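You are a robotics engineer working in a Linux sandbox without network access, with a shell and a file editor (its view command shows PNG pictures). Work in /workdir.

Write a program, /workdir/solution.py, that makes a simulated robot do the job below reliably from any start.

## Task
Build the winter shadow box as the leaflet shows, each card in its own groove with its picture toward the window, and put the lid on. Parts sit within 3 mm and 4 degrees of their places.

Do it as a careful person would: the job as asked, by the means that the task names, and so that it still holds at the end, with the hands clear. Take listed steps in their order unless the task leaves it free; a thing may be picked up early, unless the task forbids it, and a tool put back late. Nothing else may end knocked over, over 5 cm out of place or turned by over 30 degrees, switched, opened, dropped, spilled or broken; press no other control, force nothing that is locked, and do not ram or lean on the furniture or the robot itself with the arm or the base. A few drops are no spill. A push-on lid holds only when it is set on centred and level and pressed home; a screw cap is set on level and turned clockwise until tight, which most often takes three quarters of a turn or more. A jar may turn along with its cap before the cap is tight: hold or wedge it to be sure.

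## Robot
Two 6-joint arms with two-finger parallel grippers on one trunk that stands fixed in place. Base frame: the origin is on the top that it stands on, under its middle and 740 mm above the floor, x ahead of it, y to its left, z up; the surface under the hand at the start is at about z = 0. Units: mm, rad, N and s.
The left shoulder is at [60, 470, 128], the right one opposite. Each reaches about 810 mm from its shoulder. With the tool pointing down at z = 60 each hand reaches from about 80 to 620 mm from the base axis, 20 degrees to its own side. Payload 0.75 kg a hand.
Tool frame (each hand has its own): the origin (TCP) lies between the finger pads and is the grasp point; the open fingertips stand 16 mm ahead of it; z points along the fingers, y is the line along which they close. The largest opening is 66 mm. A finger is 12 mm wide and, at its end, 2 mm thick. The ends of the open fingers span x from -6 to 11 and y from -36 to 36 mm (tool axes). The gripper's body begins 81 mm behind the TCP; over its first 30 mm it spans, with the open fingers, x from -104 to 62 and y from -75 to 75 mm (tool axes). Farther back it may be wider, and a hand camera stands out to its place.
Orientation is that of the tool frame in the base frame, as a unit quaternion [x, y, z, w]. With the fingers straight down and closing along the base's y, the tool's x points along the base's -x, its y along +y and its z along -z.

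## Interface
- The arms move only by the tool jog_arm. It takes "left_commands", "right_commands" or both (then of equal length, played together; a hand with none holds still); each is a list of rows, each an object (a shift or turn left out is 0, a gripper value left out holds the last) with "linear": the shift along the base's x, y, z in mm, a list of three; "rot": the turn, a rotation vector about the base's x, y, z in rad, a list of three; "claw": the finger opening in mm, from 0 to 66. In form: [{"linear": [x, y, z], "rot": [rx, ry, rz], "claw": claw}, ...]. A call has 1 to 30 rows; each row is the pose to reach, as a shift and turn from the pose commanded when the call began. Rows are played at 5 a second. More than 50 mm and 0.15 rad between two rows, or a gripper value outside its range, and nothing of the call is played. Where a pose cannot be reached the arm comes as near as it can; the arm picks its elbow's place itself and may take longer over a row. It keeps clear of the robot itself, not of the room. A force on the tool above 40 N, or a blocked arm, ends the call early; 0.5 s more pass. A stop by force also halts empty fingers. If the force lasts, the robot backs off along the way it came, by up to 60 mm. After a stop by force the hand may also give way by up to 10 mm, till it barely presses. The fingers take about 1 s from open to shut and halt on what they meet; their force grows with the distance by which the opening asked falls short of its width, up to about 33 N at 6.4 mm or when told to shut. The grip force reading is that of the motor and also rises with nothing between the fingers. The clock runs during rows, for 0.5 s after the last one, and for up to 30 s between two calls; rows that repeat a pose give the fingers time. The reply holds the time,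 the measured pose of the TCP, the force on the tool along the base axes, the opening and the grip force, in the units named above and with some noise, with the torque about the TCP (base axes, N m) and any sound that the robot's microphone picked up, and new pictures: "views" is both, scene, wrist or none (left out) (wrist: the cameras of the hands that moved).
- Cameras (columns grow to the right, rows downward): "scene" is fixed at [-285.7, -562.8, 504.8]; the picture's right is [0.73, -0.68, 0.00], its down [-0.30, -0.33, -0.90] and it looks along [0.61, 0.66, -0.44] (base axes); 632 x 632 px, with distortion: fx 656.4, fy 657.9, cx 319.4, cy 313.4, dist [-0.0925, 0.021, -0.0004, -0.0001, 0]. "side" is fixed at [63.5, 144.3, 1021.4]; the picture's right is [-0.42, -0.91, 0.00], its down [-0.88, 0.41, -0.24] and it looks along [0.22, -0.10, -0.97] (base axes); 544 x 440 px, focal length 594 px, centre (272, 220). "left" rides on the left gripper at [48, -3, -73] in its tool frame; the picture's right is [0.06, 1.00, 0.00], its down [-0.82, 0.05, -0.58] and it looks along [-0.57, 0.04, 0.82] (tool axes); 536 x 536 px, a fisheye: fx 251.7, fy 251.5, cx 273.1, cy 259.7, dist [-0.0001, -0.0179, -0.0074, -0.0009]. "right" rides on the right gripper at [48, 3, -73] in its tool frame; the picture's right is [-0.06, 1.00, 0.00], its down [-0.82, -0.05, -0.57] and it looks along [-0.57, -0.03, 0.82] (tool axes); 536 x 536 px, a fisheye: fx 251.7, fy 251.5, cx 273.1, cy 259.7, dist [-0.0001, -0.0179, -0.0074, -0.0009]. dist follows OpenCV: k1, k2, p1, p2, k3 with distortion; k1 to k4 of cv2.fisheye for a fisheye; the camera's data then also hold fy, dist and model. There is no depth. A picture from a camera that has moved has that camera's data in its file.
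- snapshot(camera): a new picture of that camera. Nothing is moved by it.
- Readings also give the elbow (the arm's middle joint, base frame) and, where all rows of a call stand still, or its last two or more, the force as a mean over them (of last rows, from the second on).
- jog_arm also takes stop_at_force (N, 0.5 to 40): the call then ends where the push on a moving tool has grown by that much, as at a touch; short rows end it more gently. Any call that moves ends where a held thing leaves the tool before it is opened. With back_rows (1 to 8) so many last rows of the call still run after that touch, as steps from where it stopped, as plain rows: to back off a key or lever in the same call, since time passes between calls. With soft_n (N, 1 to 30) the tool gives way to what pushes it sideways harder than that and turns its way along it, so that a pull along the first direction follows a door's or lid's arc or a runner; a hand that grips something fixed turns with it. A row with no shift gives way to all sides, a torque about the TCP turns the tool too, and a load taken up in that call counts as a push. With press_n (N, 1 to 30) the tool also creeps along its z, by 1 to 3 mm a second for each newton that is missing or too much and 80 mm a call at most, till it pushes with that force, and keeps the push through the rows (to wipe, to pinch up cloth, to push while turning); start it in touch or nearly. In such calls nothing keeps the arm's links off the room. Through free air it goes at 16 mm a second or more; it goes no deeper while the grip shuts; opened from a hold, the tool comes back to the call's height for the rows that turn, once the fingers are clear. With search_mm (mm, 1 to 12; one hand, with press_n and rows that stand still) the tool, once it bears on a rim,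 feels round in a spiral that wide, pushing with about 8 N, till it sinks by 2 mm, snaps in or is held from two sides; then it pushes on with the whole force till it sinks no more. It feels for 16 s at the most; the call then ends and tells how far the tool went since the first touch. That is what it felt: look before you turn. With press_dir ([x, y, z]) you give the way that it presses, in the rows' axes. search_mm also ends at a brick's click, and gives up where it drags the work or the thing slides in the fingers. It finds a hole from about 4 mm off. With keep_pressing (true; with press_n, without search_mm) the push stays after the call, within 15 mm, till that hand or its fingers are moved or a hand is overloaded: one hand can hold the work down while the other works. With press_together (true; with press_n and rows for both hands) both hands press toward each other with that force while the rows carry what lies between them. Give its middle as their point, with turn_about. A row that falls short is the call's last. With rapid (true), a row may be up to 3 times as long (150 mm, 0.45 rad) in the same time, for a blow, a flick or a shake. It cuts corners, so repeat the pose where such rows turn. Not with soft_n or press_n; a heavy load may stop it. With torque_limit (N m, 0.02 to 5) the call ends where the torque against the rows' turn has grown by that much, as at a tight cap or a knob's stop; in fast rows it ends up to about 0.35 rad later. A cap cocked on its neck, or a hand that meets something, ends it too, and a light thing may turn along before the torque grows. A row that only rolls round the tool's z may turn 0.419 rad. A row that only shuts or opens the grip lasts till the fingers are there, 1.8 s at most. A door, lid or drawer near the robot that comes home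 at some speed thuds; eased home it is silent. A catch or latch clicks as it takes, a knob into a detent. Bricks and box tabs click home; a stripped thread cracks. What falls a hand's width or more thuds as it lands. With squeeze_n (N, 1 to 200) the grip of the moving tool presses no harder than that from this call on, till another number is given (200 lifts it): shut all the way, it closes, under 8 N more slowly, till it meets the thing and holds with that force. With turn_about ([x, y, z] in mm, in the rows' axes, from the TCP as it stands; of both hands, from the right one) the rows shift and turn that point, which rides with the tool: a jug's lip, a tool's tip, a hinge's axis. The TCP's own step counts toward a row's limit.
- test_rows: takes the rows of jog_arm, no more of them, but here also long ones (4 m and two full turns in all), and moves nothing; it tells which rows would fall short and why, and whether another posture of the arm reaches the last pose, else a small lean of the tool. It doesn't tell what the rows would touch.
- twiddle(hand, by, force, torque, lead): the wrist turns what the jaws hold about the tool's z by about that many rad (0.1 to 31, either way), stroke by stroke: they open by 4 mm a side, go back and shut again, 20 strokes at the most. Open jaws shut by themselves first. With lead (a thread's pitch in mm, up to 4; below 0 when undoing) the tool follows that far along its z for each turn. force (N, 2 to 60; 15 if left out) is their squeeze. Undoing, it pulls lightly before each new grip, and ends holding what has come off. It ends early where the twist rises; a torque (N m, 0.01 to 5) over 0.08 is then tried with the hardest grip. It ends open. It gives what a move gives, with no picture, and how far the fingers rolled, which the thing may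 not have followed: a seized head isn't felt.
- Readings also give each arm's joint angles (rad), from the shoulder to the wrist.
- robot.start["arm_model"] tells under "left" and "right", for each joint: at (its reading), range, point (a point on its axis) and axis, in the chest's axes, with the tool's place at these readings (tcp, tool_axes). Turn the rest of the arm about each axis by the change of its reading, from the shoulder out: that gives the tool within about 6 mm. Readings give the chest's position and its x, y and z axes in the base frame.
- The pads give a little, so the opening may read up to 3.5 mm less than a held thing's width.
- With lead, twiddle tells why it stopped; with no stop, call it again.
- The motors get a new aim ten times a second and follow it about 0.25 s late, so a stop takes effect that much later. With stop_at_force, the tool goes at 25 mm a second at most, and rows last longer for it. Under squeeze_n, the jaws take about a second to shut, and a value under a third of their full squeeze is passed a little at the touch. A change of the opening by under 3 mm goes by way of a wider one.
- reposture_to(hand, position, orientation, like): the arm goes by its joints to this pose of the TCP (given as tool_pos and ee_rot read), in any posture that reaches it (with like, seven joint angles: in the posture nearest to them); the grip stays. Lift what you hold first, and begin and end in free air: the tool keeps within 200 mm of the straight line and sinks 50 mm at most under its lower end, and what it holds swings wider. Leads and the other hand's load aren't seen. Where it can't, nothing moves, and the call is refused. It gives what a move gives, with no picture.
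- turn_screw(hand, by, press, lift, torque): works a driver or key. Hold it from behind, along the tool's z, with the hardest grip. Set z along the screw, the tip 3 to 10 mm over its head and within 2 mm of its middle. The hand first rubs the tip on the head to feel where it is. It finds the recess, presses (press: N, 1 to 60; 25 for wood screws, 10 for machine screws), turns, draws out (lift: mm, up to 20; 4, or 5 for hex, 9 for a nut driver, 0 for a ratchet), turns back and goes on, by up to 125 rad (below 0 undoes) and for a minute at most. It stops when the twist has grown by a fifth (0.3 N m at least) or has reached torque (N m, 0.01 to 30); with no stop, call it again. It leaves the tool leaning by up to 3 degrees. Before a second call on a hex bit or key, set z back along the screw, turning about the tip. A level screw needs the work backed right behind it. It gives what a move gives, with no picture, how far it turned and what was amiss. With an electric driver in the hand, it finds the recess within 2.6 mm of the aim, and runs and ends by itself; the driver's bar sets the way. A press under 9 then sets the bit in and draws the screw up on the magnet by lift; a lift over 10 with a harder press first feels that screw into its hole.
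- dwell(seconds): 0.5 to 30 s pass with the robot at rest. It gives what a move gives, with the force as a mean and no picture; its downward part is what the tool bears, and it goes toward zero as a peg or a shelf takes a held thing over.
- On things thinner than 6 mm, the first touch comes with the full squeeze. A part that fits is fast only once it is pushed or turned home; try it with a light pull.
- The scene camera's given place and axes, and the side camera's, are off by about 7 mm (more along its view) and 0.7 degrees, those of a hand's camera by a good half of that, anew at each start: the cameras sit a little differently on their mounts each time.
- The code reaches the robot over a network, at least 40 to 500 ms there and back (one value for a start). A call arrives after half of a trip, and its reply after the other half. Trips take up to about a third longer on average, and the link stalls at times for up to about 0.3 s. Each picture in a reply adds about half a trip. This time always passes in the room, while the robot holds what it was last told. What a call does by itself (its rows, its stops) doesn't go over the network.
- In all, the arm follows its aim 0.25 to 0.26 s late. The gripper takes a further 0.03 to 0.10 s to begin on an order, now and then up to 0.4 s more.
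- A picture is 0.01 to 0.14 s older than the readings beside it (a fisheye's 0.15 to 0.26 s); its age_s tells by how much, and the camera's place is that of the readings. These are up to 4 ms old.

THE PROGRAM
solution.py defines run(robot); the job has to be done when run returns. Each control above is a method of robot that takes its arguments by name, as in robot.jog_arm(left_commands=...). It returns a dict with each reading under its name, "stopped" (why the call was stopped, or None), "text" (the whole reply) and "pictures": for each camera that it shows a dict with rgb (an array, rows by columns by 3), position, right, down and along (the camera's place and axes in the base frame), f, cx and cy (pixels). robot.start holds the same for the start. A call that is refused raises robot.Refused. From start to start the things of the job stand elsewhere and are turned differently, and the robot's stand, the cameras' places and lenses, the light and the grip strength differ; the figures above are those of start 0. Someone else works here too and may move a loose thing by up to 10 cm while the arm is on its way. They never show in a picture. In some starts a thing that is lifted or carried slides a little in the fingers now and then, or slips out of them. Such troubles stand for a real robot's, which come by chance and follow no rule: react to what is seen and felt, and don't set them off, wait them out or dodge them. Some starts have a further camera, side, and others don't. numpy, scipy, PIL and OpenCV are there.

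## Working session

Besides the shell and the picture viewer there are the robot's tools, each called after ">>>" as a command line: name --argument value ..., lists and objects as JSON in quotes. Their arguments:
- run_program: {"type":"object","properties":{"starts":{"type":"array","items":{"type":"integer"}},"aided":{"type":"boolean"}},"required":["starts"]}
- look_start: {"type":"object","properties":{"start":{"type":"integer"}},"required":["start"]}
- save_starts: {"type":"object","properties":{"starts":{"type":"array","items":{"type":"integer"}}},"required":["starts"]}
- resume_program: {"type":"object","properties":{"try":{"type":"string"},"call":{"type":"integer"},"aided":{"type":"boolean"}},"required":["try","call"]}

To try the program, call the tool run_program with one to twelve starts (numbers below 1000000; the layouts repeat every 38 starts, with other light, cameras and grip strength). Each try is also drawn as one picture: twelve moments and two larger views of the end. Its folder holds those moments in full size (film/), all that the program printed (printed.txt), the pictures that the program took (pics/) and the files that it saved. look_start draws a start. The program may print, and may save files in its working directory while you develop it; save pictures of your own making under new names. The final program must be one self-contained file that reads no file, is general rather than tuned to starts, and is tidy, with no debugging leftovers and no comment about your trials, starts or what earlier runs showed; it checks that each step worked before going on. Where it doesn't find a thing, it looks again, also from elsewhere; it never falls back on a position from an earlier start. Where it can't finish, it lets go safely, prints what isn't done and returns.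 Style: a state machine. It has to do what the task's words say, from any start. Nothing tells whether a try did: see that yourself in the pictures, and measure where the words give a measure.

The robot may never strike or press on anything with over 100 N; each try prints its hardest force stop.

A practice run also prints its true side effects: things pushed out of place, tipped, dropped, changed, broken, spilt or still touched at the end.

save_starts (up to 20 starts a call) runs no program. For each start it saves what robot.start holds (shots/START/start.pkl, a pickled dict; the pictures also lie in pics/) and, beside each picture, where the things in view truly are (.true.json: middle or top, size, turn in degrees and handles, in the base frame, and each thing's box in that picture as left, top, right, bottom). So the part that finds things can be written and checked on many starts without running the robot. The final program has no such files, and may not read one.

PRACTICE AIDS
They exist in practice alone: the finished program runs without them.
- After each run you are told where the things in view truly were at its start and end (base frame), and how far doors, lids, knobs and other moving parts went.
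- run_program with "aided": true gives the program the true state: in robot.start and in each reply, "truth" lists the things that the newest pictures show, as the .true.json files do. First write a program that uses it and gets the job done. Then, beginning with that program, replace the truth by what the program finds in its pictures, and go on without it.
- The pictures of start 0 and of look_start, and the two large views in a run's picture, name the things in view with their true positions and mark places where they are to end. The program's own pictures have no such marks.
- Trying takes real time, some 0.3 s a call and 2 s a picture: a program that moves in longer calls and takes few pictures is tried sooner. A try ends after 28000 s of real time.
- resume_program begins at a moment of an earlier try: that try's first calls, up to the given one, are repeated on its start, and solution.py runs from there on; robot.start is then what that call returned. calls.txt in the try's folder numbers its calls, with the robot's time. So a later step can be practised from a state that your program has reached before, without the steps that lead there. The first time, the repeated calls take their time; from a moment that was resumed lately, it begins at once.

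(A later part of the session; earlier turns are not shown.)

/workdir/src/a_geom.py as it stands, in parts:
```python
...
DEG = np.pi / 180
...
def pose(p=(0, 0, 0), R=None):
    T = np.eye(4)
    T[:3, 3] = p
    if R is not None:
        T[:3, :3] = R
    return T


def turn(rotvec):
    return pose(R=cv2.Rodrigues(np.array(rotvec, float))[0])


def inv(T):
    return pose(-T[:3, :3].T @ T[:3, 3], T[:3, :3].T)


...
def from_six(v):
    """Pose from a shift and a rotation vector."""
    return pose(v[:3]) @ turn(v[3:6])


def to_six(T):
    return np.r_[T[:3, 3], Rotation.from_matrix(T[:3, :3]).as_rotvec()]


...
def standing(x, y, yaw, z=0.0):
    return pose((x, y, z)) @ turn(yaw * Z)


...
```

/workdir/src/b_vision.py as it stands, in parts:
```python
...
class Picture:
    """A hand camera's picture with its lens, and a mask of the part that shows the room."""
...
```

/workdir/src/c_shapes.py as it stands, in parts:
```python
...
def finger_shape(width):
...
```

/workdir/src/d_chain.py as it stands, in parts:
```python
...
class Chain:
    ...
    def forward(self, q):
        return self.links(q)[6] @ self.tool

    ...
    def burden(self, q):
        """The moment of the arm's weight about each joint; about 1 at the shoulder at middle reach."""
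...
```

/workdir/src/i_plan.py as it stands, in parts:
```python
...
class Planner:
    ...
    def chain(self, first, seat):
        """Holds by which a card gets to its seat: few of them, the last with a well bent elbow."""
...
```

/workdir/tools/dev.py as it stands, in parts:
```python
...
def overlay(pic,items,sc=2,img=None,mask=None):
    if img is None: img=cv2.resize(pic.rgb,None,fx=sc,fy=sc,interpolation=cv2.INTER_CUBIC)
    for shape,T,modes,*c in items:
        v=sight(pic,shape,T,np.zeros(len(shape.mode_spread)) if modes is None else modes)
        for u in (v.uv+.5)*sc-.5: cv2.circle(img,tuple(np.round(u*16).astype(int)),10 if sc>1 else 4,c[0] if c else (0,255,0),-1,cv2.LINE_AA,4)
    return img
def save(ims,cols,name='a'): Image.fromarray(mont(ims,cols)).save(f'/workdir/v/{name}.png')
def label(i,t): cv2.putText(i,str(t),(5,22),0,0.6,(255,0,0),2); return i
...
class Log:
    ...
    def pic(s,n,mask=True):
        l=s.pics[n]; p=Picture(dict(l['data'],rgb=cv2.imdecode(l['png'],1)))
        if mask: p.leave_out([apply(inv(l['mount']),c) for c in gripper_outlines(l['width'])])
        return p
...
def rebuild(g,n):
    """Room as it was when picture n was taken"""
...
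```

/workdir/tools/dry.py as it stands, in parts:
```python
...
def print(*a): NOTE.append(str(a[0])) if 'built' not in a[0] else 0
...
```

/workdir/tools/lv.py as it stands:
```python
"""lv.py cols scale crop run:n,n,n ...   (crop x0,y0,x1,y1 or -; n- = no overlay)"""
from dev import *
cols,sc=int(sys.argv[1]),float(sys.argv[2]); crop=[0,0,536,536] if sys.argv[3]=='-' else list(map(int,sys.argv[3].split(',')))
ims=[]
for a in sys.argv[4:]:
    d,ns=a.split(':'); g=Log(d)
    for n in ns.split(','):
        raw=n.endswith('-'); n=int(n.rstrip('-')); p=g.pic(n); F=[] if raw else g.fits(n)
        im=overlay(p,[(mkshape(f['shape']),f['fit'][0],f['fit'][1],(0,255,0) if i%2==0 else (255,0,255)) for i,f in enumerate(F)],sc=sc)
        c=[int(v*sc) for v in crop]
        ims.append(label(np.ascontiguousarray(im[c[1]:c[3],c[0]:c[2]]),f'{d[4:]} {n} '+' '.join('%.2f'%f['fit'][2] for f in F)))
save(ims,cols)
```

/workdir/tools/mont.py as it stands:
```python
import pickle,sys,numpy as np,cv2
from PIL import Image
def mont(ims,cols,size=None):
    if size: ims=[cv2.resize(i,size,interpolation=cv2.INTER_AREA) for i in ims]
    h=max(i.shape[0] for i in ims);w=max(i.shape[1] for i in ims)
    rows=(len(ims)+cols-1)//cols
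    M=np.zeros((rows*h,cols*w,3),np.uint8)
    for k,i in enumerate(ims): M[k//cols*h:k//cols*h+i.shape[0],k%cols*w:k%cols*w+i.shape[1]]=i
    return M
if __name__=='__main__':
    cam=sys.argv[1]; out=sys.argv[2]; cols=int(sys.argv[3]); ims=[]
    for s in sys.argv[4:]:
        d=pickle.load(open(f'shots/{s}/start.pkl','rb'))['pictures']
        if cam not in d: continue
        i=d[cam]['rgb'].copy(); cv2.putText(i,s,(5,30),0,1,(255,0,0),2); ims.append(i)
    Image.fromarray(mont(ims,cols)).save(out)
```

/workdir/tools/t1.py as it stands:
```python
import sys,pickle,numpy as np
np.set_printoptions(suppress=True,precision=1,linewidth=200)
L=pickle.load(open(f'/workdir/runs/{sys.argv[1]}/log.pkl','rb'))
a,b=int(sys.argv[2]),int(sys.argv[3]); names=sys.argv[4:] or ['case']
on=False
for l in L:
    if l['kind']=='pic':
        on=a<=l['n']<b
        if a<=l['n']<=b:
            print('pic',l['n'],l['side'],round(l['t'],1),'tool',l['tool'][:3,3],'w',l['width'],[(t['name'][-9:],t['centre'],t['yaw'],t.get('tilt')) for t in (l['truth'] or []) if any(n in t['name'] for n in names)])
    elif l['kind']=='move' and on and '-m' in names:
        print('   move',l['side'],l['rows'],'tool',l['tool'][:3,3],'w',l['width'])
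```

```bash
cd /workdir && for f in runs/02[0-9]_*/trace.txt; do grep -E 'in hand|  grip' $f | grep -v 'lid in' | paste - - | sed "s|^|$(echo $f | cut -c6-16) |" | cut -c1-150; done | awk '{gsub(/ +/," ");print}' | head -120
```

```text
020_start14 in hand [ 2.41 -0.06 -1.79 0.32 -0.34 -0.03]	 grip [ 1. -0.21 30.7 13.39] corner [-3 0]
020_start15 in hand [-3.06 -4.51 -8.1 0.25 6.12 0.09]	 grip [-1. 6.33 30.11 9.16] corner [-5 -2]
020_start15 in hand [ 2.31 -1.42 -3.66 0.41 3.74 -0.05]	 grip [-1. 13.87 27.08 14.27] corner [-2 1]
020_start15 in hand [ 0.92 -1.5 -1. -0.06 2.61 -0.22]	 grip [-1. 2.73 33.71 14.07] corner [-3 -1]
020_start16 in hand [ 0.75 -1.81 0.59 -0.23 0.09 0.26]	 grip [-1. 0.15 32.05 16.16] corner [-4 0]
020_start16 in hand [-1.2 -1.19 -1.42 -0.31 -0. 0.24]	 grip [-1. 0.15 30.86 14.74] corner [3 6]
020_start23 in hand [-0.93 -0.64 -0.09 -0.39 -0.3 -0.22]	 grip [-1. -0.72 30.41 15.37] corner [3 6]
020_start23 in hand [ 1.58 -0.6 0.64 -0.41 -0.06 -0.04]	 grip [-1. -0.78 31.99 15.98] corner [-4 -1]
020_start23 in hand [-1.6 -0.71 -1.14 -0.24 0.14 -0.14]	 grip [-1. -0.64 30.39 14.91] corner [24 26]
020_start23 in hand [-1.01 0.18 0.17 -0.24 -0.09 -0.48]	 grip [-1. 0.08 31.06 13.57] corner [3 5]
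020_start23 in hand [ 1.81 -0.37 0.92 -0.33 0.08 -0.6 ]	 grip [-1. 0.16 32.87 14.53] corner [3 6]
020_start23 in hand [ 0.14 0.42 0.11 -0.27 -0.21 -0.55]	 grip [-1. -0.05 33.01 14.52] corner [4 6]
020_start23 in hand [-0.27 0.38 -0.41 -0.35 0.13 -0.53]	 grip [-1. 0.08 32.74 14.19] corner [6 9]
020_start23 in hand [-0.05 1.04 0.12 -0.47 -0.02 -0.16]	 grip [-1. 0.06 32.69 14.3 ] corner [6 9]
022_start40 in hand [ 1.58 0.07 -2. 0.47 -0.43 0.25]	 grip [-1. -0.44 34.03 13.65] corner [-3 -1]
022_start44 in hand [ 1.46 0.62 -0.09 0.54 -1.29 0.36]	 grip [-1. 8.81 27.14 14.07] corner [-2 1]
022_start44 in hand [ 0.33 1.7 0.66 -0.1 -0.28 -0.5 ]	 grip [-1. -0.22 32.47 15.1 ] corner [-2 1]
022_start47 in hand [ 1.16 0.23 -0.04 -0.35 -0.93 0.26]	 grip [-1. -0.95 33.5 13.39] corner [-3 2]
022_start47 in hand [-0.64 1.18 -2.33 -0.01 2.22 0.24]	 grip [-1. 11.93 23.4 13.25] corner [-1 1]
022_start47 in hand [ 2.1 -0.97 -0.95 -0.68 2.34 -0.93]	 grip [-1. 2.24 35.23 15.52] corner [-4 -1]
022_start47 in hand [ 1.02 -1.02 -4.55 -0.34 5.91 -0.66]	 grip [-1. 5.51 34. 14.06] corner [-3 0]
022_start49 in hand [ 0.99 1.36 -3.88 0.4 1.76 -0.37]	 grip [-1. 11.85 26.71 11.1 ] corner [-2 1]
022_start49 in hand [ 0.88 0.34 -4.04 0.18 -4.34 -0.07]	 grip [ 1. 4.28 32.46 13.05] corner [-1 1]
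022_start49 in hand [ 0.55 1.13 -3.22 0.05 -3.96 -0.34]	 grip [ 1. 4.09 32. 14.53] corner [-2 1]
022_start51 in hand [-1.9 -0.6 -0.32 0.05 0.27 -0.16]	 grip [ 1. -0.36 33.16 13.96] corner [-3 -1]
022_start51 in hand [-0.99 0.47 -3.07 0.46 2.87 -0.19]	 grip [-1. 13.11 24.22 12.3 ] corner [-2 1]
022_start51 in hand [ 2.56 -1.78 -11.28 -0.24 -8.38 0.29]	 grip [ 1. 8.47 29.84 7.09] corner [-2 0]
022_start51 in hand [-0.26 -1.51 -0.26 -0.36 0.06 0.98]	 grip [ 1. -0.07 33.4 14.52] corner [-1 1]
022_start51 in hand [-0.8 -0.06 -0.55 -0.15 -0.18 0.27]	 grip [-1. 10.03 24.36 12.75] corner [-14 -3]
022_start51 in hand [-1.6 1.19 -3.46 0.41 4.18 0.3 ]	 grip [-1. 14.24 22.71 12.47] corner [-1 1]
022_start51 in hand [-0.17 -1.21 -2.59 -0.43 3.59 -0.16]	 grip [-1. 3.97 32.23 13.24] corner [-2 0]
023_start14 in hand [ 1.97 -0.01 -0.66 0.41 0.11 -0.14]	 grip [ 1. -0.54 31.88 14.47] corner [-3 -1]
023_start14 in hand [-0.15 -0.21 -3.94 0.3 -3.87 0.06]	 grip [ 1. 4.15 32.96 13.81] corner [-3 0]
023_start14 in hand [ 0.95 -0.92 -5.7 0.45 -3.37 -0.11]	 grip [ 1. 3.08 31.34 11.53] corner [-1 1]
023_start14 in hand [ 1.14 0.2 -1.68 0.39 -0.49 -0.8 ]	 grip [ 1. 0.15 32.96 12.34] corner [-3 2]
023_start14 in hand [-1.83 -0.4 -0.11 0.26 -0.11 0.21]	 grip [ 1. 0.26 34.8 12.3 ] corner [17 20]
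023_start14 in hand [ 1.15 -0.19 -1.2 -0.22 -0.06 0.21]	 grip [ 1. 0.11 31.34 12.01] corner [-2 1]
023_start14 in hand [-0.78 -0.49 -2.68 0.02 -3.48 0.16]	 grip [ 1. 3.8 32.45 14.69] corner [-3 0]
023_start38 in hand [-1.54 0.41 -2.17 0.61 0.38 -0.16]	 grip [-1. 0.59 31. 12.23] corner [-2 1]
023_start41 in hand [ 0.1 -0.57 -3.28 0.03 2.01 -0.26]	 grip [-1. 2.13 31.75 12.32] corner [-3 4]
023_start41 in hand [ 0.68 -0.34 -0.01 0.38 -0.22 -0.28]	 grip [-1. 1.91 32.42 12.18] corner [18 30]
023_start41 in hand [ -5.11 -0.67 -10.02 -0.14 19.89 -0.01]	 grip [-1. 21.9 30.61 12.54] corner [-3 1]
023_start41 in hand [-0.46 -0.1 -6.43 0.6 3.29 -0.12]	 grip [-1. 25.21 30.56 7.87] corner [-1 30]
023_start41 in hand [ 1.39 -0.09 -4.26 -1.04 0.43 0.44]	 grip [-1. 0.18 33.93 8.83] corner [-3 0]
023_start41 in hand [ 0.14 -1.03 -1.98 -0.47 2.1 0.19]	 grip [-1. 1.95 32.36 14.2 ] corner [-2 1]
023_start41 in hand [ 0.98 0.02 -3.98 -0.38 1.86 0.4 ]	 grip [-1. 11.42 25.84 10.47] corner [0 2]
023_start41 in hand [-0.3 -0.15 0.73 -0.23 -0.2 -0.15]	 grip [-1. 19.82 45.79 15.02] corner [-12 -1]
023_start41 in hand [ -1.57 0.02 -11.04 -0.29 8.31 -0.07]	 grip [-1. 38.34 43.99 10.12] corner [-14 -6]
023_start41 in hand [-0.37 0.07 -2.99 0.03 2.23 -0.09]	 grip [-1. 2.29 32.4 13.01] corner [23 28]
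023_start42 in hand [-0.56 -1.27 -4.42 -0.03 3.95 -0.08]	 grip [-1. 13.85 24.74 12.46] corner [0 2]
023_start45 in hand [-0.38 0.25 -3.42 0.44 -3.64 0. ]	 grip [ 1. 3.79 33.06 13.18] corner [-5 -2]
023_start45 in hand [ 1.2 -0.52 1.2 0.17 0.29 0.56]	 grip [ 1. 3.5 31.86 14.22] corner [6 8]
023_start45 in hand [ 0.01 0.14 -4.18 0.48 -4.75 0.06]	 grip [ 1. 8.27 32.07 12.71] corner [20 23]
023_start45 in hand [ 0.71 0.16 -3.11 0.59 -1.85 0.01]	 grip [ 1. 1.93 32.28 11.58] corner [-1 1]
023_start45 in hand [ 0.52 -0.4 -8.5 0.84 -3.69 -0.15]	 grip [ 1. 14.16 23.52 9.62] corner [17 20]
023_start45 in hand [ 2.08 -0.22 2.97 0.27 -4.24 -0.21]	 grip [ 1. 18.43 23.48 14.35] corner [1 3]
023_start45 in hand [ 1.19 0.94 -0.07 0.19 0.02 0.1 ]	 grip [ 1. 18.41 22.29 14.27] corner [-2 0]
023_start45 in hand [-1.36 0.35 -0.17 0.34 -0.05 -0.57]	 grip [ 1. 18.47 23.65 14.13] corner [6 9]
023_start45 in hand [-1. 0.13 0.56 -0.03 0.27 0.01]	 grip [ 1. 18.2 24.65 14.58] corner [-4 -1]
023_start45 in hand [ 1.41 0.54 -0.73 0.04 -1.46 -0.07]	 grip [ 1. 11.36 24.34 15.16] corner [-2 1]
023_start46 in hand [-0.06 1.19 2.19 -0.1 -0.49 0.09]	 grip [ 1. 0.4 32.42 15.65] corner [0 2]
023_start46 in hand [-1.57 0.07 1.24 -0.76 0.08 0.55]	 grip [ 1. 0.09 34.05 16.13] corner [-3 -1]
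023_start46 in hand [ 0.05 -0.12 -0.16 -0.58 -0. 0.4 ]	 grip [ 1. 0.09 34. 15.98] corner [-2 1]
023_start46 in hand [-0.14 0.14 -0.04 -0.55 0.01 0.39]	 grip [ 1. 0.08 34.14 15.94] corner [-2 1]
023_start46 in hand [ 0.23 0.07 0.06 -0.66 -0.02 0.46]	 grip [ 1. 0.11 33.9 16.02] corner [-1 2]
023_start46 in hand [-0.75 0.87 0.06 -0.51 0.01 0.18]	 grip [ 1. 0.1 34.65 16.08] corner [-2 1]
023_start48 in hand [-1.26 -0.99 -3.41 0.05 -3.03 0.4 ]	 grip [ 1. 2.99 33.55 12.7 ] corner [-1 2]
023_start48 in hand [ 1.09 -0.23 -3.96 -0.62 -4.24 -0.03]	 grip [ 1. 4.27 31.52 11.1 ] corner [0 2]
023_start48 in hand [-0.67 0.16 -6.91 -0.39 3.33 -0.13]	 grip [-1. 23.65 21.41 9.49] corner [0 3]
023_start48 in hand [ 0.42 0.09 -8.32 -0.87 -6.09 -0.18]	 grip [ 1. 6.26 32.51 9.22] corner [0 3]
023_start48 in hand [ 1.06 -1.84 -3.13 -0.26 2.62 -0.24]	 grip [-1. 3.09 34.21 12.2 ] corner [-2 0]
023_start48 in hand [ 0.64 0.27 -5.87 -0.6 6.4 0.24]	 grip [-1. 6.07 32.35 10.78] corner [-2 1]
023_start48 in hand [ 0.1 0.9 -9.96 -0.71 -9.48 -0.08]	 grip [ 1. 9.42 32.62 9.63] corner [2 5]
023_start48 in hand [ 2.24 -1.22 -0.94 -1.22 -2.41 -0.4 ]	 grip [ 1. 11.84 30.58 10. ] corner [3 5]
023_start48 in hand [ 1.58 -0.63 0.95 -1.34 0.51 -0.75]	 grip [ 1. 11.32 30.92 10.7 ] corner [2 4]
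023_start50 in hand [-0.26 -0.92 -3.18 -0.23 -3.86 -0.14]	 grip [ 1. 3.54 32.35 12.36] corner [-2 0]
023_start50 in hand [ 0.22 1.49 -3.65 0.4 3.22 0.2 ]	 grip [-1. 2.94 32.93 12.26] corner [-2 0]
023_start50 in hand [ 0.24 -0.92 -4.03 -0.6 -3.11 1. ]	 grip [ 1. 3.15 32.71 11.68] corner [-1 1]
023_start50 in hand [ 2.59 -2.22 -4.79 -0.33 0.95 0.14]	 grip [-1. 0.79 35.03 11.88] corner [-3 -1]
023_start52 in hand [ 0.4 -0.89 -1.16 0.43 -0.61 0.22]	 grip [ 1. 0.28 31.94 14.51] corner [-2 0]
023_start52 in hand [ 1.22 -0.79 -2.38 0.34 -0.32 0.05]	 grip [ 1. 0.32 30.5 12.99] corner [0 3]
023_start52 in hand [-0.13 -0.67 -3.24 0.03 -0.78 -0.25]	 grip [ 1. 0.48 33.33 10.87] corner [18 21]
023_start52 in hand [ 1.45 0.93 -2.2 0.48 -2.27 -1.21]	 grip [ 1. 2.31 30.9 12.94] corner [-1 1]
023_start53 in hand [-0.52 0.07 -0.4 0.18 -0.23 0.17]	 grip [ 1. 0.31 31.18 14.08] corner [29 30]
023_start54 in hand [ 1.29 -1.7 0.72 0.18 -0.02 0.25]	 grip [-1. 0.16 32.17 15.23] corner [-5 2]
023_start54 in hand [-0.04 -1.56 -0.55 0.27 0.04 0.32]	 grip [-1. 0.19 32.12 14.71] corner [-3 11]
024_start55 in hand [ 1.23 -1.36 -1.16 -0.17 -0.05 0.24]	 grip [-1. -0.07 34.22 13.29] corner [-10 7]
024_start56 in hand [-1. -2.41 2.64 -0.04 0.31 -0.29]	 grip [-1. -9.69 49.76 17.46] corner [0 2]
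024_start56 in hand [-0.55 -1.81 -1.48 0.31 -0.1 0.12]	 grip [ 1. 0.1 32.09 12.66] corner [-2 2]
024_start56 in hand [ 1.35 0.57 -0.33 0.56 -0.18 -0.87]	 grip [ 1. 0.28 30.74 12.43] corner [5 8]
024_start58 in hand [-0.15 -1.77 -2.46 -0.83 2.85 -1.48]	 grip [-1. 2.98 32.43 14.86] corner [-4 -1]
024_start58 in hand [-0.28 -0.53 1.67 -0.98 -0.12 -0.43]	 grip [-1. 9.67 24.56 16.31] corner [-2 1]
024_start60 in hand [-0.26 0.86 -4.21 0.25 -3.58 -0.08]	 grip [ 1. 13.33 25.97 10.34] corner [28 30]
024_start60 in hand [-1.54 -0.74 2.36 0.19 3.73 0.04]	 grip [ 1. 9.58 27.37 10.91] corner [-9 1]
024_start61 in hand [-0.98 -0.73 -0.35 -0.44 -0.46 -0.54]	 grip [-1. -0.69 30.98 14.37] corner [ 7 10]
024_start61 in hand [ 1.94 -0.56 0.46 -0.41 0.1 -0.42]	 grip [-1. -0.59 32.92 14.89] corner [6 8]
024_start61 in hand [-1.84 -0.34 -0.7 -0.3 0.01 -0.12]	 grip [-1. -0.58 31.08 14.2 ] corner [ 8 11]
024_start61 in hand [ 1.76 0.11 0.58 -0.41 0.02 -0.2 ]	 grip [-1. -0.56 32.84 14.79] corner [2 5]
024_start61 in hand [-1.53 -1.04 -2.79 -0.65 0.36 -0.09]	 grip [-1. -0.2 31.32 12.2 ] corner [3 5]
024_start61 in hand [ 1.29 1.11 1.34 -0.36 -0.8 -0.23]	 grip [-1. -1.14 33.74 15.96] corner [-3 -1]
024_start61 in hand [-0.13 0.48 -0.36 -0.42 0.07 -0.28]	 grip [-1. -1.06 33.6 15.64] corner [1 3]
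024_start61 in hand [ 0.12 0.97 -0.05 -0.35 0.02 -0.4 ]	 grip [-1. -1.05 33.72 15.61] corner [1 3]
024_start61 in hand [-0.03 1.26 0.59 -0.51 -0.1 -0.37]	 grip [-1. -1.15 33.7 16.14] corner [-2 1]
024_start61 in hand [-1.54 -0.31 -2.78 -0.72 0.43 -0.69]	 grip [-1. -0.72 32.15 13.61] corner [3 5]
024_start63 in hand [ 0.87 -1.65 2.42 0.16 0.31 0.06]	 grip [-1. 0.46 32.9 16.99] corner [-1 2]
024_start64 in hand [ 0.53 -0.39 0.68 -0.24 -0.36 0.22]	 grip [-1. -0.17 31.78 16.06] corner [-1 2]
024_start64 in hand [ 0.03 0.51 -0.11 -0.09 0.11 0.35]	 grip [-1. -0.07 31.81 16.01] corner [0 3]
024_start64 in hand [-0.3 0.03 1.5 -0.42 -0. 0.5 ]	 grip [-1. -0.07 31.51 17.51] corner [-3 0]
024_start65 in hand [ 0.8 0.26 -0.89 0.06 -0.29 0.23]	 grip [-1. -0.36 32.5 13.87] corner [ 9 18]
024_start65 in hand [ 0.77 1.33 -1.16 0.13 0.12 0.26]	 grip [-1. 10.26 25.54 11.81] corner [-3 0]
024_start65 in hand [ 1.24 0.2 -0.72 -0.22 -0.26 -0.48]	 grip [-1. -0.29 32.33 14.55] corner [-4 -1]
024_start65 in hand [-0.4 -0.87 -3.13 -0.09 3. -0.29]	 grip [-1. 18.05 20.03 11.9 ] corner [-2 1]
025_start60 in hand [-0.76 0.53 0.08 0.12 -0.03 0.02]	 grip [ 1. 9.77 25.38 12.8 ] corner [-4 -1]
025_start60 in hand [-0.33 -0.23 -3.4 0.63 3.62 0.1 ]	 grip [-1. 14.09 24.88 10.9 ] corner [0 3]
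025_start60 in hand [ 0.81 -1.34 -0.1 0.35 0.2 -0.12]	 grip [-1. 10.1 24.47 13.24] corner [-8 3]
025_start62 in hand [-0.88 2.49 -2.2 0.48 -0.51 0.56]	 grip [-1. -0.2 31.79 11.61] corner [2 5]
025_start62 in hand [ 1.49 4.56 -2.07 0.18 -0.44 0.7 ]	 grip [-1. -0.65 30.93 9.31] corner [6 9]
025_start62 in hand [-0.57 3.65 -0.92 0.57 -0.21 0.89]	 grip [-1. -0.86 31.22 8.28] corner [7 9]
025_start62 in hand [-1.15 5.14 0.4 0.66 0.12 1.08]	 grip [-1. -0.74 30.32 8.75] corner [ 7 10]
025_start62 in hand [-1.87 2.36 4.21 0.34 -0.26 0.75]	 grip [-1. -0.99 30.77 12.82] corner [1 4]
```

```bash
cd /workdir/tools && sed -n 60,112p ../runs/029_start80/trace.txt | cut -c1-170; python3 - <<'EOF'
from dev import *
g=Log('029_start80')
print([(l['n'],l['name'],round(l['fit'][2],2)) for l in g.L if l['kind']=='fit' and l['name']=='load'])
EOF
python3 t1.py 029_start80 28 44 sky
```

```text
== choose 1
== pick_card 1
   sky [('left', -1, 10, 25, 14)]
  pic26 l rack 0.71 miss [-0.21  0.94 -0.78 -0.21  0.24  0.01] sur 2 at [279.3 -90.3   0. ] -87.4 [ 5.5  2.1  0.2 -0.2]
  pic27 l rack 0.67 miss [ 0.15  0.79 -0.5  -0.34  0.04  0.06] sur 1 at [279.2 -90.3   0. ] -87.4 [ 5.3  1.8 -0.  -0.3]
  width 1.3 [-0.08  0.46  1.97  0.15 -0.21  0.15]
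== carry_card 1
== approach_case 1
  pic28 l case 0.71 miss [ 0.07  0.15 -0.1   0.04 -0.16  0.2 ] sur 1 at [219.6  91.6  -1.2] -93.7 
  corner [-14 -12] 0.0
== inspect_card 1
  no case: 0.65 moved 35
  load fit 0.5
  no case: 0.57 moved 26
  load fit 0.52
  in hand [-2.42  3.81 11.42  1.1   5.3  -0.16]
  grip [-1.   15.12 20.85 29.32] corner [-21 -19]
== carry_card 1
== hand_over 1
  load fit 0.42
  load fit 0.32
  width 1.3 [ 0.38  0.71  1.59 -0.23  0.05 -0.18]
== carry_card 1
== hand_over 1
  load fit 0.24
setback: cannot make out the card in the other hand
== recover 1
== choose 1
== carry_card 1
== hand_over 1
  load fit 0.26
setback: cannot make out the card in the other hand
== recover 1
== choose 1
== carry_card 1
== hand_over 1
  load fit 0.39
  width 1.3 [ 1.64  1.82  2.09  0.67 -0.09  0.04]
== carry_card 1
== approach_case 1
  pic37 l case 0.68 miss [-1.83 -1.54  0.54 -0.23  0.11  0.03] sur 3 at [219.   92.2  -1.1] -93.7 
  corner [21 23] 0.0
== inspect_card 1
  no case: 0.61 moved 53
  load fit 0.3
  pic39 r case 0.68 miss [ -8.66 -11.49  11.28   0.82   1.19   1.45] sur 26 at [211.1 100.5   0.8] -91.9 
  load fit 0.49
  no case: 0.62 moved 43
  load fit 0.24
  in hand [ 2.72  0.21 15.59 -0.25  6.78 -0.21]
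  grip [ 1.   -6.72 29.7  28.31] corner [-13 -10]
== carry_card 1
== hand_over 1
[(29, 'load', np.float64(0.5)), (30, 'load', np.float64(0.52)), (32, 'load', np.float64(0.42)), (33, 'load', np.float64(0.32)), (34, 'load', np.float64(0.24)), (35, 'load', np.float64(0.26)), (36, 'load', np.float64(0.39)), (38, 'load', np.float64(0.3)), (39, 'load', np.float64(0.49)), (40, 'load', np.float64(0.24)), (42, 'load', np.float64(0.19)), (43, 'load', np.float64(0.19)), (44, 'load', np.float64(0.19)), (45, 'load', np.float64(0.18)), (46, 'load', np.float64(0.2)), (47, 'load', np.float64(0.22)), (48, 'load', np.float64(0.17))]
pic 28 left 177.7 tool [249.5 124.2 258.9] w 1.3 [('sky card', [244.0, 106.0, 205.0], -93.0, 1)]
pic 29 right 186.3 tool [163.2  39.  293.6] w 65.9 [('sky card', [244.0, 107.0, 205.0], -93.0, 1)]
pic 30 right 194.6 tool [318.2  22.  292.8] w 65.9 [('sky card', [244.0, 108.0, 205.0], -93.0, 1)]
pic 31 left 196.8 tool [249.1 126.3 259.8] w 1.3 [('sky card', [244.0, 108.0, 206.0], -93.0, 1)]
pic 32 right 210.4 tool [381.6  21.6 292.5] w 20.4 [('sky card', [278.0, 95.0, 217.0], -79.0, 9)]
pic 33 right 215.7 tool [207.9  -9.8 296.6] w 20.4 [('sky card', [278.0, 95.0, 217.0], -79.0, 9)]
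pic 34 left 243.3 tool [300.2 191.6 323.3] w 20.2 [('sky card', [344.0, 118.0, 214.0], -176.0, 10)]
pic 35 left 254.5 tool [304.3 191.4 324.7] w 20.2 [('sky card', [344.0, 118.0, 215.0], -177.0, 10)]
pic 36 left 265.6 tool [304.4 189.6 323.1] w 20.2 [('sky card', [345.0, 116.0, 216.0], -177.0, 10)]
pic 37 left 293.2 tool [245.5  52.5 261.2] w 1.3 [('sky card', [246.0, 93.0, 221.0], -93.0, 10)]
pic 38 right 302.1 tool [113.7  -2.  318.5] w 65.9 [('sky card', [246.0, 92.0, 221.0], -93.0, 10)]
pic 39 right 310.8 tool [353.8 -34.8 315.5] w 65.9 [('sky card', [246.0, 91.0, 221.0], -93.0, 10)]
pic 40 right 318.2 tool [167.3 -55.  322.4] w 65.9 [('sky card', [245.0, 91.0, 220.0], -93.0, 10)]
pic 41 left 320.5 tool [247.8  51.1 260.4] w 1.3 [('sky card', [245.0, 91.0, 220.0], -93.0, 10)]
pic 42 right 337.8 tool [223.1  64.4 294.5] w 20.3 [('sky card', [268.0, 184.0, 226.0], -159.0, 10)]
pic 43 right 354.2 tool [222.1  62.8 292.5] w 20.3 [('sky card', [270.0, 180.0, 225.0], -160.0, 9)]
pic 44 right 370.5 tool [224.1  64.7 293.8] w 20.3 [('sky card', [268.0, 184.0, 226.0], -159.0, 9)]
```

```bash
cd /workdir/tools && sed -n 1,29p ../runs/029_start80/trace.txt | cut -c1-170; python3 lv.py 4 0.75 - 029_start80:29,30,32,33,34,38,39,40
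```

```text
== wake 0
  fingers 0.89 [1.12 0.64 5.7 ]
  fingers 0.66 [ 0.77 -8.85  4.12]
== choose 0
== find 0
  pic2 l case 0.70 miss [ 7.81 -3.99 -4.69  1.7   3.33 -0.05] sur 2 at [223.1  93.6  -0.4] -92.7 
  pic3 l case 0.75 miss [ 0.63 -1.89  1.55  0.21 -0.16 -0.2 ] sur 2 at [216.4  90.6  -0.5] -94.1 
  pic4 l rack 0.76 miss [ 0.43  0.68  0.63 -0.34  0.21  0.  ] sur 0 at [298.  308.   -0.4] -121.3 [ 0.1 -0.7  4.  -2.7]
  pic5 l rack 0.72 miss [-1.11 -2.81 -0.34  0.21 -0.14 -0.08] sur 1 at [296.2 309.5  -0.3] -121.1 [ 0.2  1.2 -0.6 -0.6]
  pic8 l rack 0.67 miss [-1.29  1.76  0.99 -0.88 -0.65 -0.  ] sur 2 at [275.  -90.2  -0.3] -87.4 [5.4 3.8 1.8 0.3]
  pic9 l rack 0.67 miss [ 1.48 -0.21  1.71 -0.21 -0.09 -0.12] sur 1 at [275.  -90.8  -0. ] -87.4 [-0.2  2.1 -0.3 -1.3]
  pic10 r lid 0.88 miss [ -0.85  -0.09 -20.78   0.14  -1.42   0.  ] sur 5 at [ 327.8 -268.    -0.8] 163.9 
  pic11 r lid 0.88 miss [ -5.03 -11.5   -0.74   0.04  -0.07   0.03] sur 8 at [ 347.4 -258.7   -1.3] 168.0 
== choose 0
== find_window 0
  pic12 l case 0.74 miss [ 0.82 -0.57 -0.61 -0.05  0.01  0.12] sur 1 at [216.4  91.1  -1.1] -94.0 
  pic13 l case 0.65 miss [-0.36  0.48  0.52 -0.03  0.01  0.12] sur 1 at [216.4  90.6  -1.1] -94.0 
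  votes 78
== choose 0
== sort_cards 0
  pic14 l rack 0.82 miss [-0.55  0.81 -0.56  0.24 -0.1   0.07] sur 1 at [297.7 308.7  -0.5] -121.2 [-1.6 -4.8 -4.5 -5.4]
  pic15 l rack 0.89 miss [ 0.81 -0.23 -0.13 -0.28  0.33 -0.05] sur 1 at [276.5 -91.3   0. ] -87.6 [ 3.8  0.1  0.3 -0.1]
  cards [2 7 4 0 5 1 6 3] [0.05 0.05 0.03 0.04 0.04 0.04 0.06 0.06]
== choose 0
== link_arms 0
  pic16 r case 0.80 miss [-3.74  9.98  6.4   1.76  1.01  2.57] sur 18 at [223.7  92.4  -1.1] -93.0 
  pic17 r rack 0.71 miss [ 3.83 -4.4  -0.25 -0.59  0.18 -0.07] sur 7 at [279.4 -90.4   0.2] -87.3 [ 2.7  2.7  2.4 -0.5]
== choose 0
== pick_card 0
```

View /workdir/v/a.png

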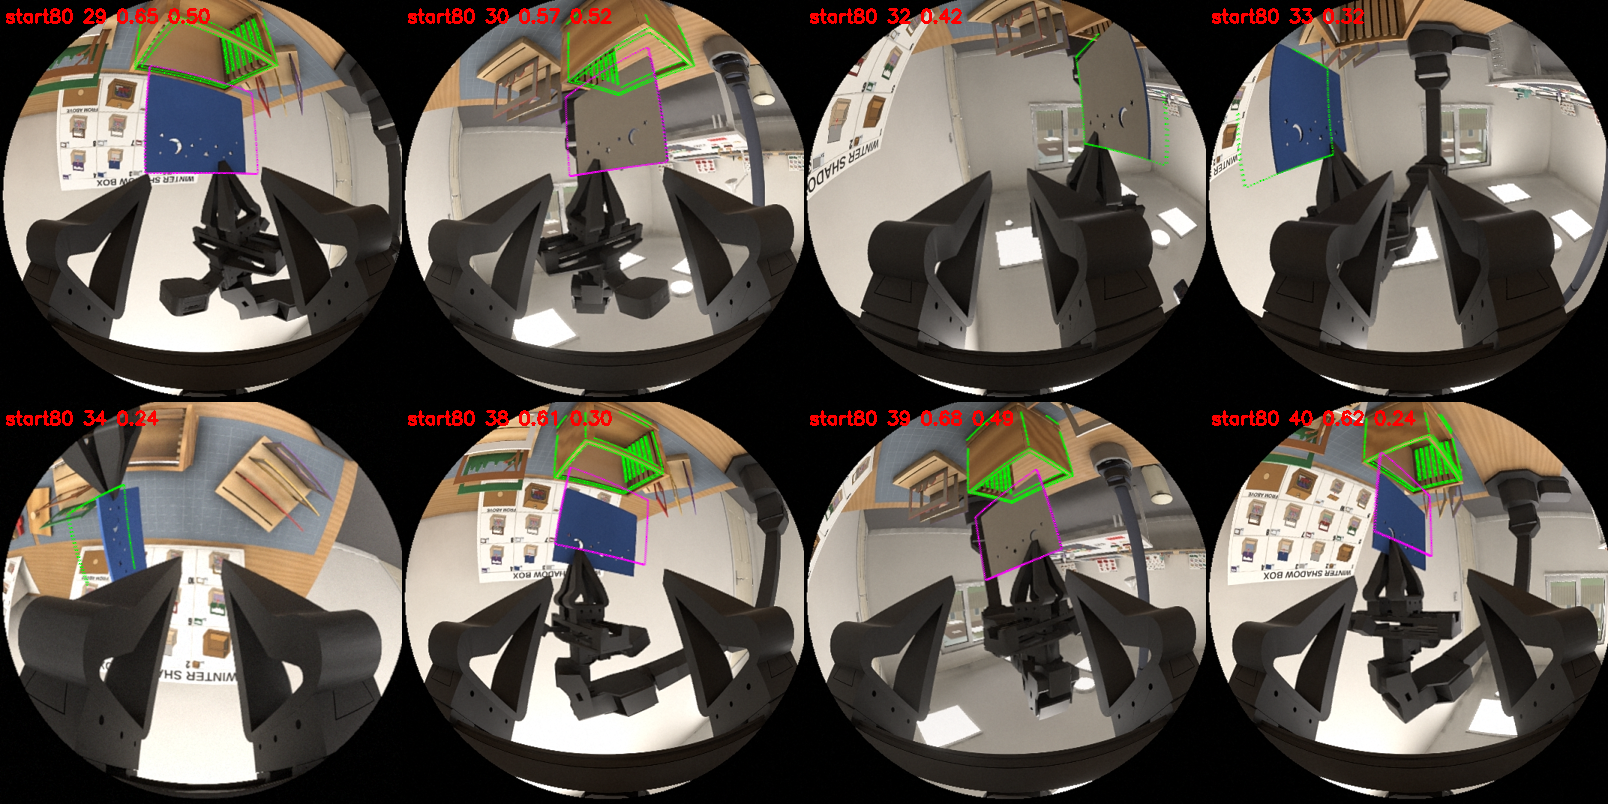

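```bash
cd /workdir/tools && grep -h fingers ../runs/02[0-9]_*/trace.txt | awk '{print $2}' | sort | head -20 | tr '\n' ' '; echo; grep fingers ../runs/02[0-9]_*/trace.txt | awk '$3<0.8' | cut -c9-90; grep -c 'no case' ../runs/02[0-9]_*/trace.txt | grep -v ':0' | cut -c9- | tr '\n' ' '; cat > c1.py <<'EOF'
from dev import *
from scipy.optimize import least_squares
run=sys.argv[1]; side=sys.argv[2]
g=Log(run); r,_=rebuild(g,3); arm=r.arms[side]
s=[l for l in g.L if l['kind']=='start'][0]
mount0=inv(pose(s['start'][side+'_tool_pos'],Rotation.from_quat(s['start'][side+'_ee_rot']).as_matrix()))@Picture(s['pictures'][side]).read_pose
print('mount read',to_six(mount0),'calibrated',to_six(inv(mount0)@arm.mount))
obs=[]
for l in g.L:
    if l['kind']=='fit' and l['name'] in('case','lid') and l['fit'][2]>0.55 and g.pics[l['n']]['side']==side:
        p=g.pics[l['n']]; t=[t for t in p['truth'] or [] if t['name'].endswith(l['name'])]
        if not t: continue
        T=standing(*t[0]['centre'][:2],t[0]['yaw']*DEG,t[0]['centre'][2]-(67 if l['name']=='case' else 17))
        est=p['tool']@p['mount']@l['fit'][0]
        if est[:3,0]@T[:3,0]<0: T=T@turn(np.pi*Z)
        obs.append((l['n'],p['q'],l['fit'][0],T@pose(),l['name']))
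def res(x,sag):
    out=[]
    for n,q,F,T,name in obs:
        qq=q+x[:6]+(x[12:18]*arm.chain.burden(q) if sag else 0)
        top=pose((0,0,134 if name=='case' else 12))
        out.append(to_six(inv(T@top)@arm.chain.forward(qq)@mount0@from_six(x[6:12])@F@top)*[1,1,1,57,57,57])
    return np.array(out)
for sag in (0,1):
    sol=least_squares(lambda x:np.r_[(res(x,sag)/[1,1,1,.5,.5,.5]).ravel(),x[:6]/0.05,x[6:9]/4,x[9:12]/0.01,x[12:]/0.03],np.zeros(18))
    print('sag',sag,'joints',sol.x[:6]*57,'mount',sol.x[6:9],sol.x[9:12]*57,'sag',sol.x[12:]*57)
    for o,rr in zip(obs,res(sol.x,sag)): print('  ',o[0],o[4],o[1],rr)
print('filter',{k:v*(57 if k[1]=='joints' else 1) for k,v in g.pics[29]['state']['errors'].items() if k[0]==side})
EOF
python3 c1.py 029_start80 right
```

```text
0.44 0.66 0.85 0.86 0.86 0.86 0.86 0.86 0.87 0.87 0.87 0.87 0.87 0.87 0.87 0.87 0.87 0.87 0.87 0.87 
025_start74/trace.txt:  fingers 0.44 [ 3.84  7.74 -2.33]
029_start80/trace.txt:  fingers 0.66 [ 0.77 -8.85  4.12]
020_start15/trace.txt:1 021_start9/trace.txt:1 022_start40/trace.txt:1 022_start44/trace.txt:1 022_start47/trace.txt:1 022_start49/trace.txt:1 022_start51/trace.txt:1 023_start52/trace.txt:1 024_start62/trace.txt:1 029_start80/trace.txt:4 mount read [ 44.65   2.68 -68.18  -0.47  -0.5    1.57] calibrated [ 0.77 -8.85  4.12  0.   -0.01  0.  ]
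sag 0 joints [ 1.16 -0.76  1.64 -2.49 -2.03 -0.78] mount [ -5.77   4.45 -22.04] [-0.42  0.86  0.68] sag [0. 0. 0. 0. 0. 0.]
   10 lid [ 0.95  0.19  0.95 -0.    2.01 -0.62] [-2.56 -4.11  6.72 -0.34 -0.15 -0.19]
   11 lid [ 0.69  0.04  1.7   0.03  1.41 -0.6 ] [-4.15 -0.58  5.49 -0.35 -0.29  0.25]
   16 case [ 1.37  0.67  0.53  0.02  1.76 -1.63] [ 1.05 -2.13  9.1   0.24 -0.94 -0.38]
   29 case [ 1.66  0.24  1.41 -0.96  1.14  1.39] [-3.97  0.52 -1.33 -1.79 -2.33 -0.04]
   30 case [ 0.78  0.65  0.75  1.06  1.61 -1.33] [  0.03 -10.4   -4.85  -0.4   -1.25  -0.08]
   38 case [ 1.8   0.13  1.48 -0.98  1.28  1.44] [-5.18 11.03 -6.93  1.12  0.24  1.04]
   39 case [ 0.65  0.61  0.75  1.09  1.73 -1.35] [ 2.73  4.18  5.17 -1.73 -0.69 -0.26]
   40 case [ 1.49 -0.27  1.91 -0.64  0.65  0.86] [-0.9  -2.27 -7.63 -0.93 -1.67  2.05]
sag 1 joints [ 1.05 -1.43  7.73 -2.13 -2.61 -1.14] mount [ -5.26   5.24 -23.23] [-0.36  0.57  0.45] sag [ 0.    0.38 -8.36 -0.23  4.39 -0.  ]
   10 lid [ 0.95  0.19  0.95 -0.    2.01 -0.62] [-1.86 -1.66  3.7   0.04 -0.27  0.26]
   11 lid [ 0.69  0.04  1.7   0.03  1.41 -0.6 ] [-2.32  1.22  3.82 -0.42 -0.26  0.47]
   16 case [ 1.37  0.67  0.53  0.02  1.76 -1.63] [ 1.29 -2.86  6.62  0.03 -0.95  0.03]
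   29 case [ 1.66  0.24  1.41 -0.96  1.14  1.39] [-2.54 -0.95 -0.98 -1.92 -2.59  0.06]
   30 case [ 0.78  0.65  0.75  1.06  1.61 -1.33] [-0.6  -9.24 -5.81 -0.66 -1.07 -0.59]
   38 case [ 1.8   0.13  1.48 -0.98  1.28  1.44] [-2.86  9.52 -8.29  1.01 -0.19  1.19]
   39 case [ 0.65  0.61  0.75  1.09  1.73 -1.35] [ 1.98  5.03  4.   -2.18 -0.57 -0.78]
   40 case [ 1.49 -0.27  1.91 -0.64  0.65  0.86] [-1.26 -1.45  1.6  -0.82 -1.04  1.79]
filter {('right', 'joints'): array([ 0.02, -0.87, -1.48, -1.86,  1.35, -1.67]), ('right', 'hand'): array([ 1.06, -1.17, -3.57,  0.  , -0.01, -0.  ]), ('right', 'sway'): array([ 0., -0.,  0.,  0.,  0.,  0.])}
```

```bash
cd /workdir/tools && python3 - <<'EOF'
from dev import *
for run in ('029_start80','025_start74','029_start83','029_start76','025_start73'):
    g=Log(run)
    for n in (0,1):
        d=g.pics[n]['data']; print(run,g.pics[n]['side'],{k:v for k,v in d.items() if k not in('position','right','down','along')},g.pic(n).rgb.shape, g.pics[n]['width'])
ims=[]
for run,n in (('029_start80',0),('029_start80',1),('025_start74',0),('025_start74',1)):
    g=Log(run); l=g.pics[n]; p=g.pic(n,False); r,_=rebuild(g,3); arm=r.arms[l['side']]
    ims.append(label(overlay(p,[(finger_shape(l['width']),inv(l['mount']),None,(255,0,255)),(finger_shape(l['width']),inv(arm.mount),None,(0,255,0))],sc=1.5),f'{run} {n}'))
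save(ims,2)
EOF
```

```text
029_start80 left {'f': 251.7, 'cx': 273.1, 'cy': 259.7, 'fy': 251.5, 'dist': array([-0.  , -0.02, -0.01, -0.  ]), 'model': 'fisheye', 'age_s': 0.229} (536, 536, 3) 65.9
029_start80 right {'f': 251.7, 'cx': 273.1, 'cy': 259.7, 'fy': 251.5, 'dist': array([-0.  , -0.02, -0.01, -0.  ]), 'model': 'fisheye', 'age_s': 0.187} (536, 536, 3) 65.9
025_start74 left {'f': 251.7, 'cx': 273.1, 'cy': 259.7, 'fy': 251.5, 'dist': array([-0.  , -0.02, -0.01, -0.  ]), 'model': 'fisheye', 'age_s': 0.211} (536, 536, 3) 66.0
025_start74 right {'f': 251.7, 'cx': 273.1, 'cy': 259.7, 'fy': 251.5, 'dist': array([-0.  , -0.02, -0.01, -0.  ]), 'model': 'fisheye', 'age_s': 0.161} (536, 536, 3) 66.0
029_start83 left {'f': 251.7, 'cx': 273.1, 'cy': 259.7, 'fy': 251.5, 'dist': array([-0.  , -0.02, -0.01, -0.  ]), 'model': 'fisheye', 'age_s': 0.254} (536, 536, 3) 65.9
029_start83 right {'f': 251.7, 'cx': 273.1, 'cy': 259.7, 'fy': 251.5, 'dist': array([-0.  , -0.02, -0.01, -0.  ]), 'model': 'fisheye', 'age_s': 0.158} (536, 536, 3) 65.9
029_start76 left {'f': 251.7, 'cx': 273.1, 'cy': 259.7, 'fy': 251.5, 'dist': array([-0.  , -0.02, -0.01, -0.  ]), 'model': 'fisheye', 'age_s': 0.194} (536, 536, 3) 66.0
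029_start76 right {'f': 251.7, 'cx': 273.1, 'cy': 259.7, 'fy': 251.5, 'dist': array([-0.  , -0.02, -0.01, -0.  ]), 'model': 'fisheye', 'age_s': 0.229} (536, 536, 3) 66.0
025_start73 left {'f': 251.7, 'cx': 273.1, 'cy': 259.7, 'fy': 251.5, 'dist': array([-0.  , -0.02, -0.01, -0.  ]), 'model': 'fisheye', 'age_s': 0.181} (536, 536, 3) 66.0
025_start73 right {'f': 251.7, 'cx': 273.1, 'cy': 259.7, 'fy': 251.5, 'dist': array([-0.  , -0.02, -0.01, -0.  ]), 'model': 'fisheye', 'age_s': 0.193} (536, 536, 3) 66.0
```

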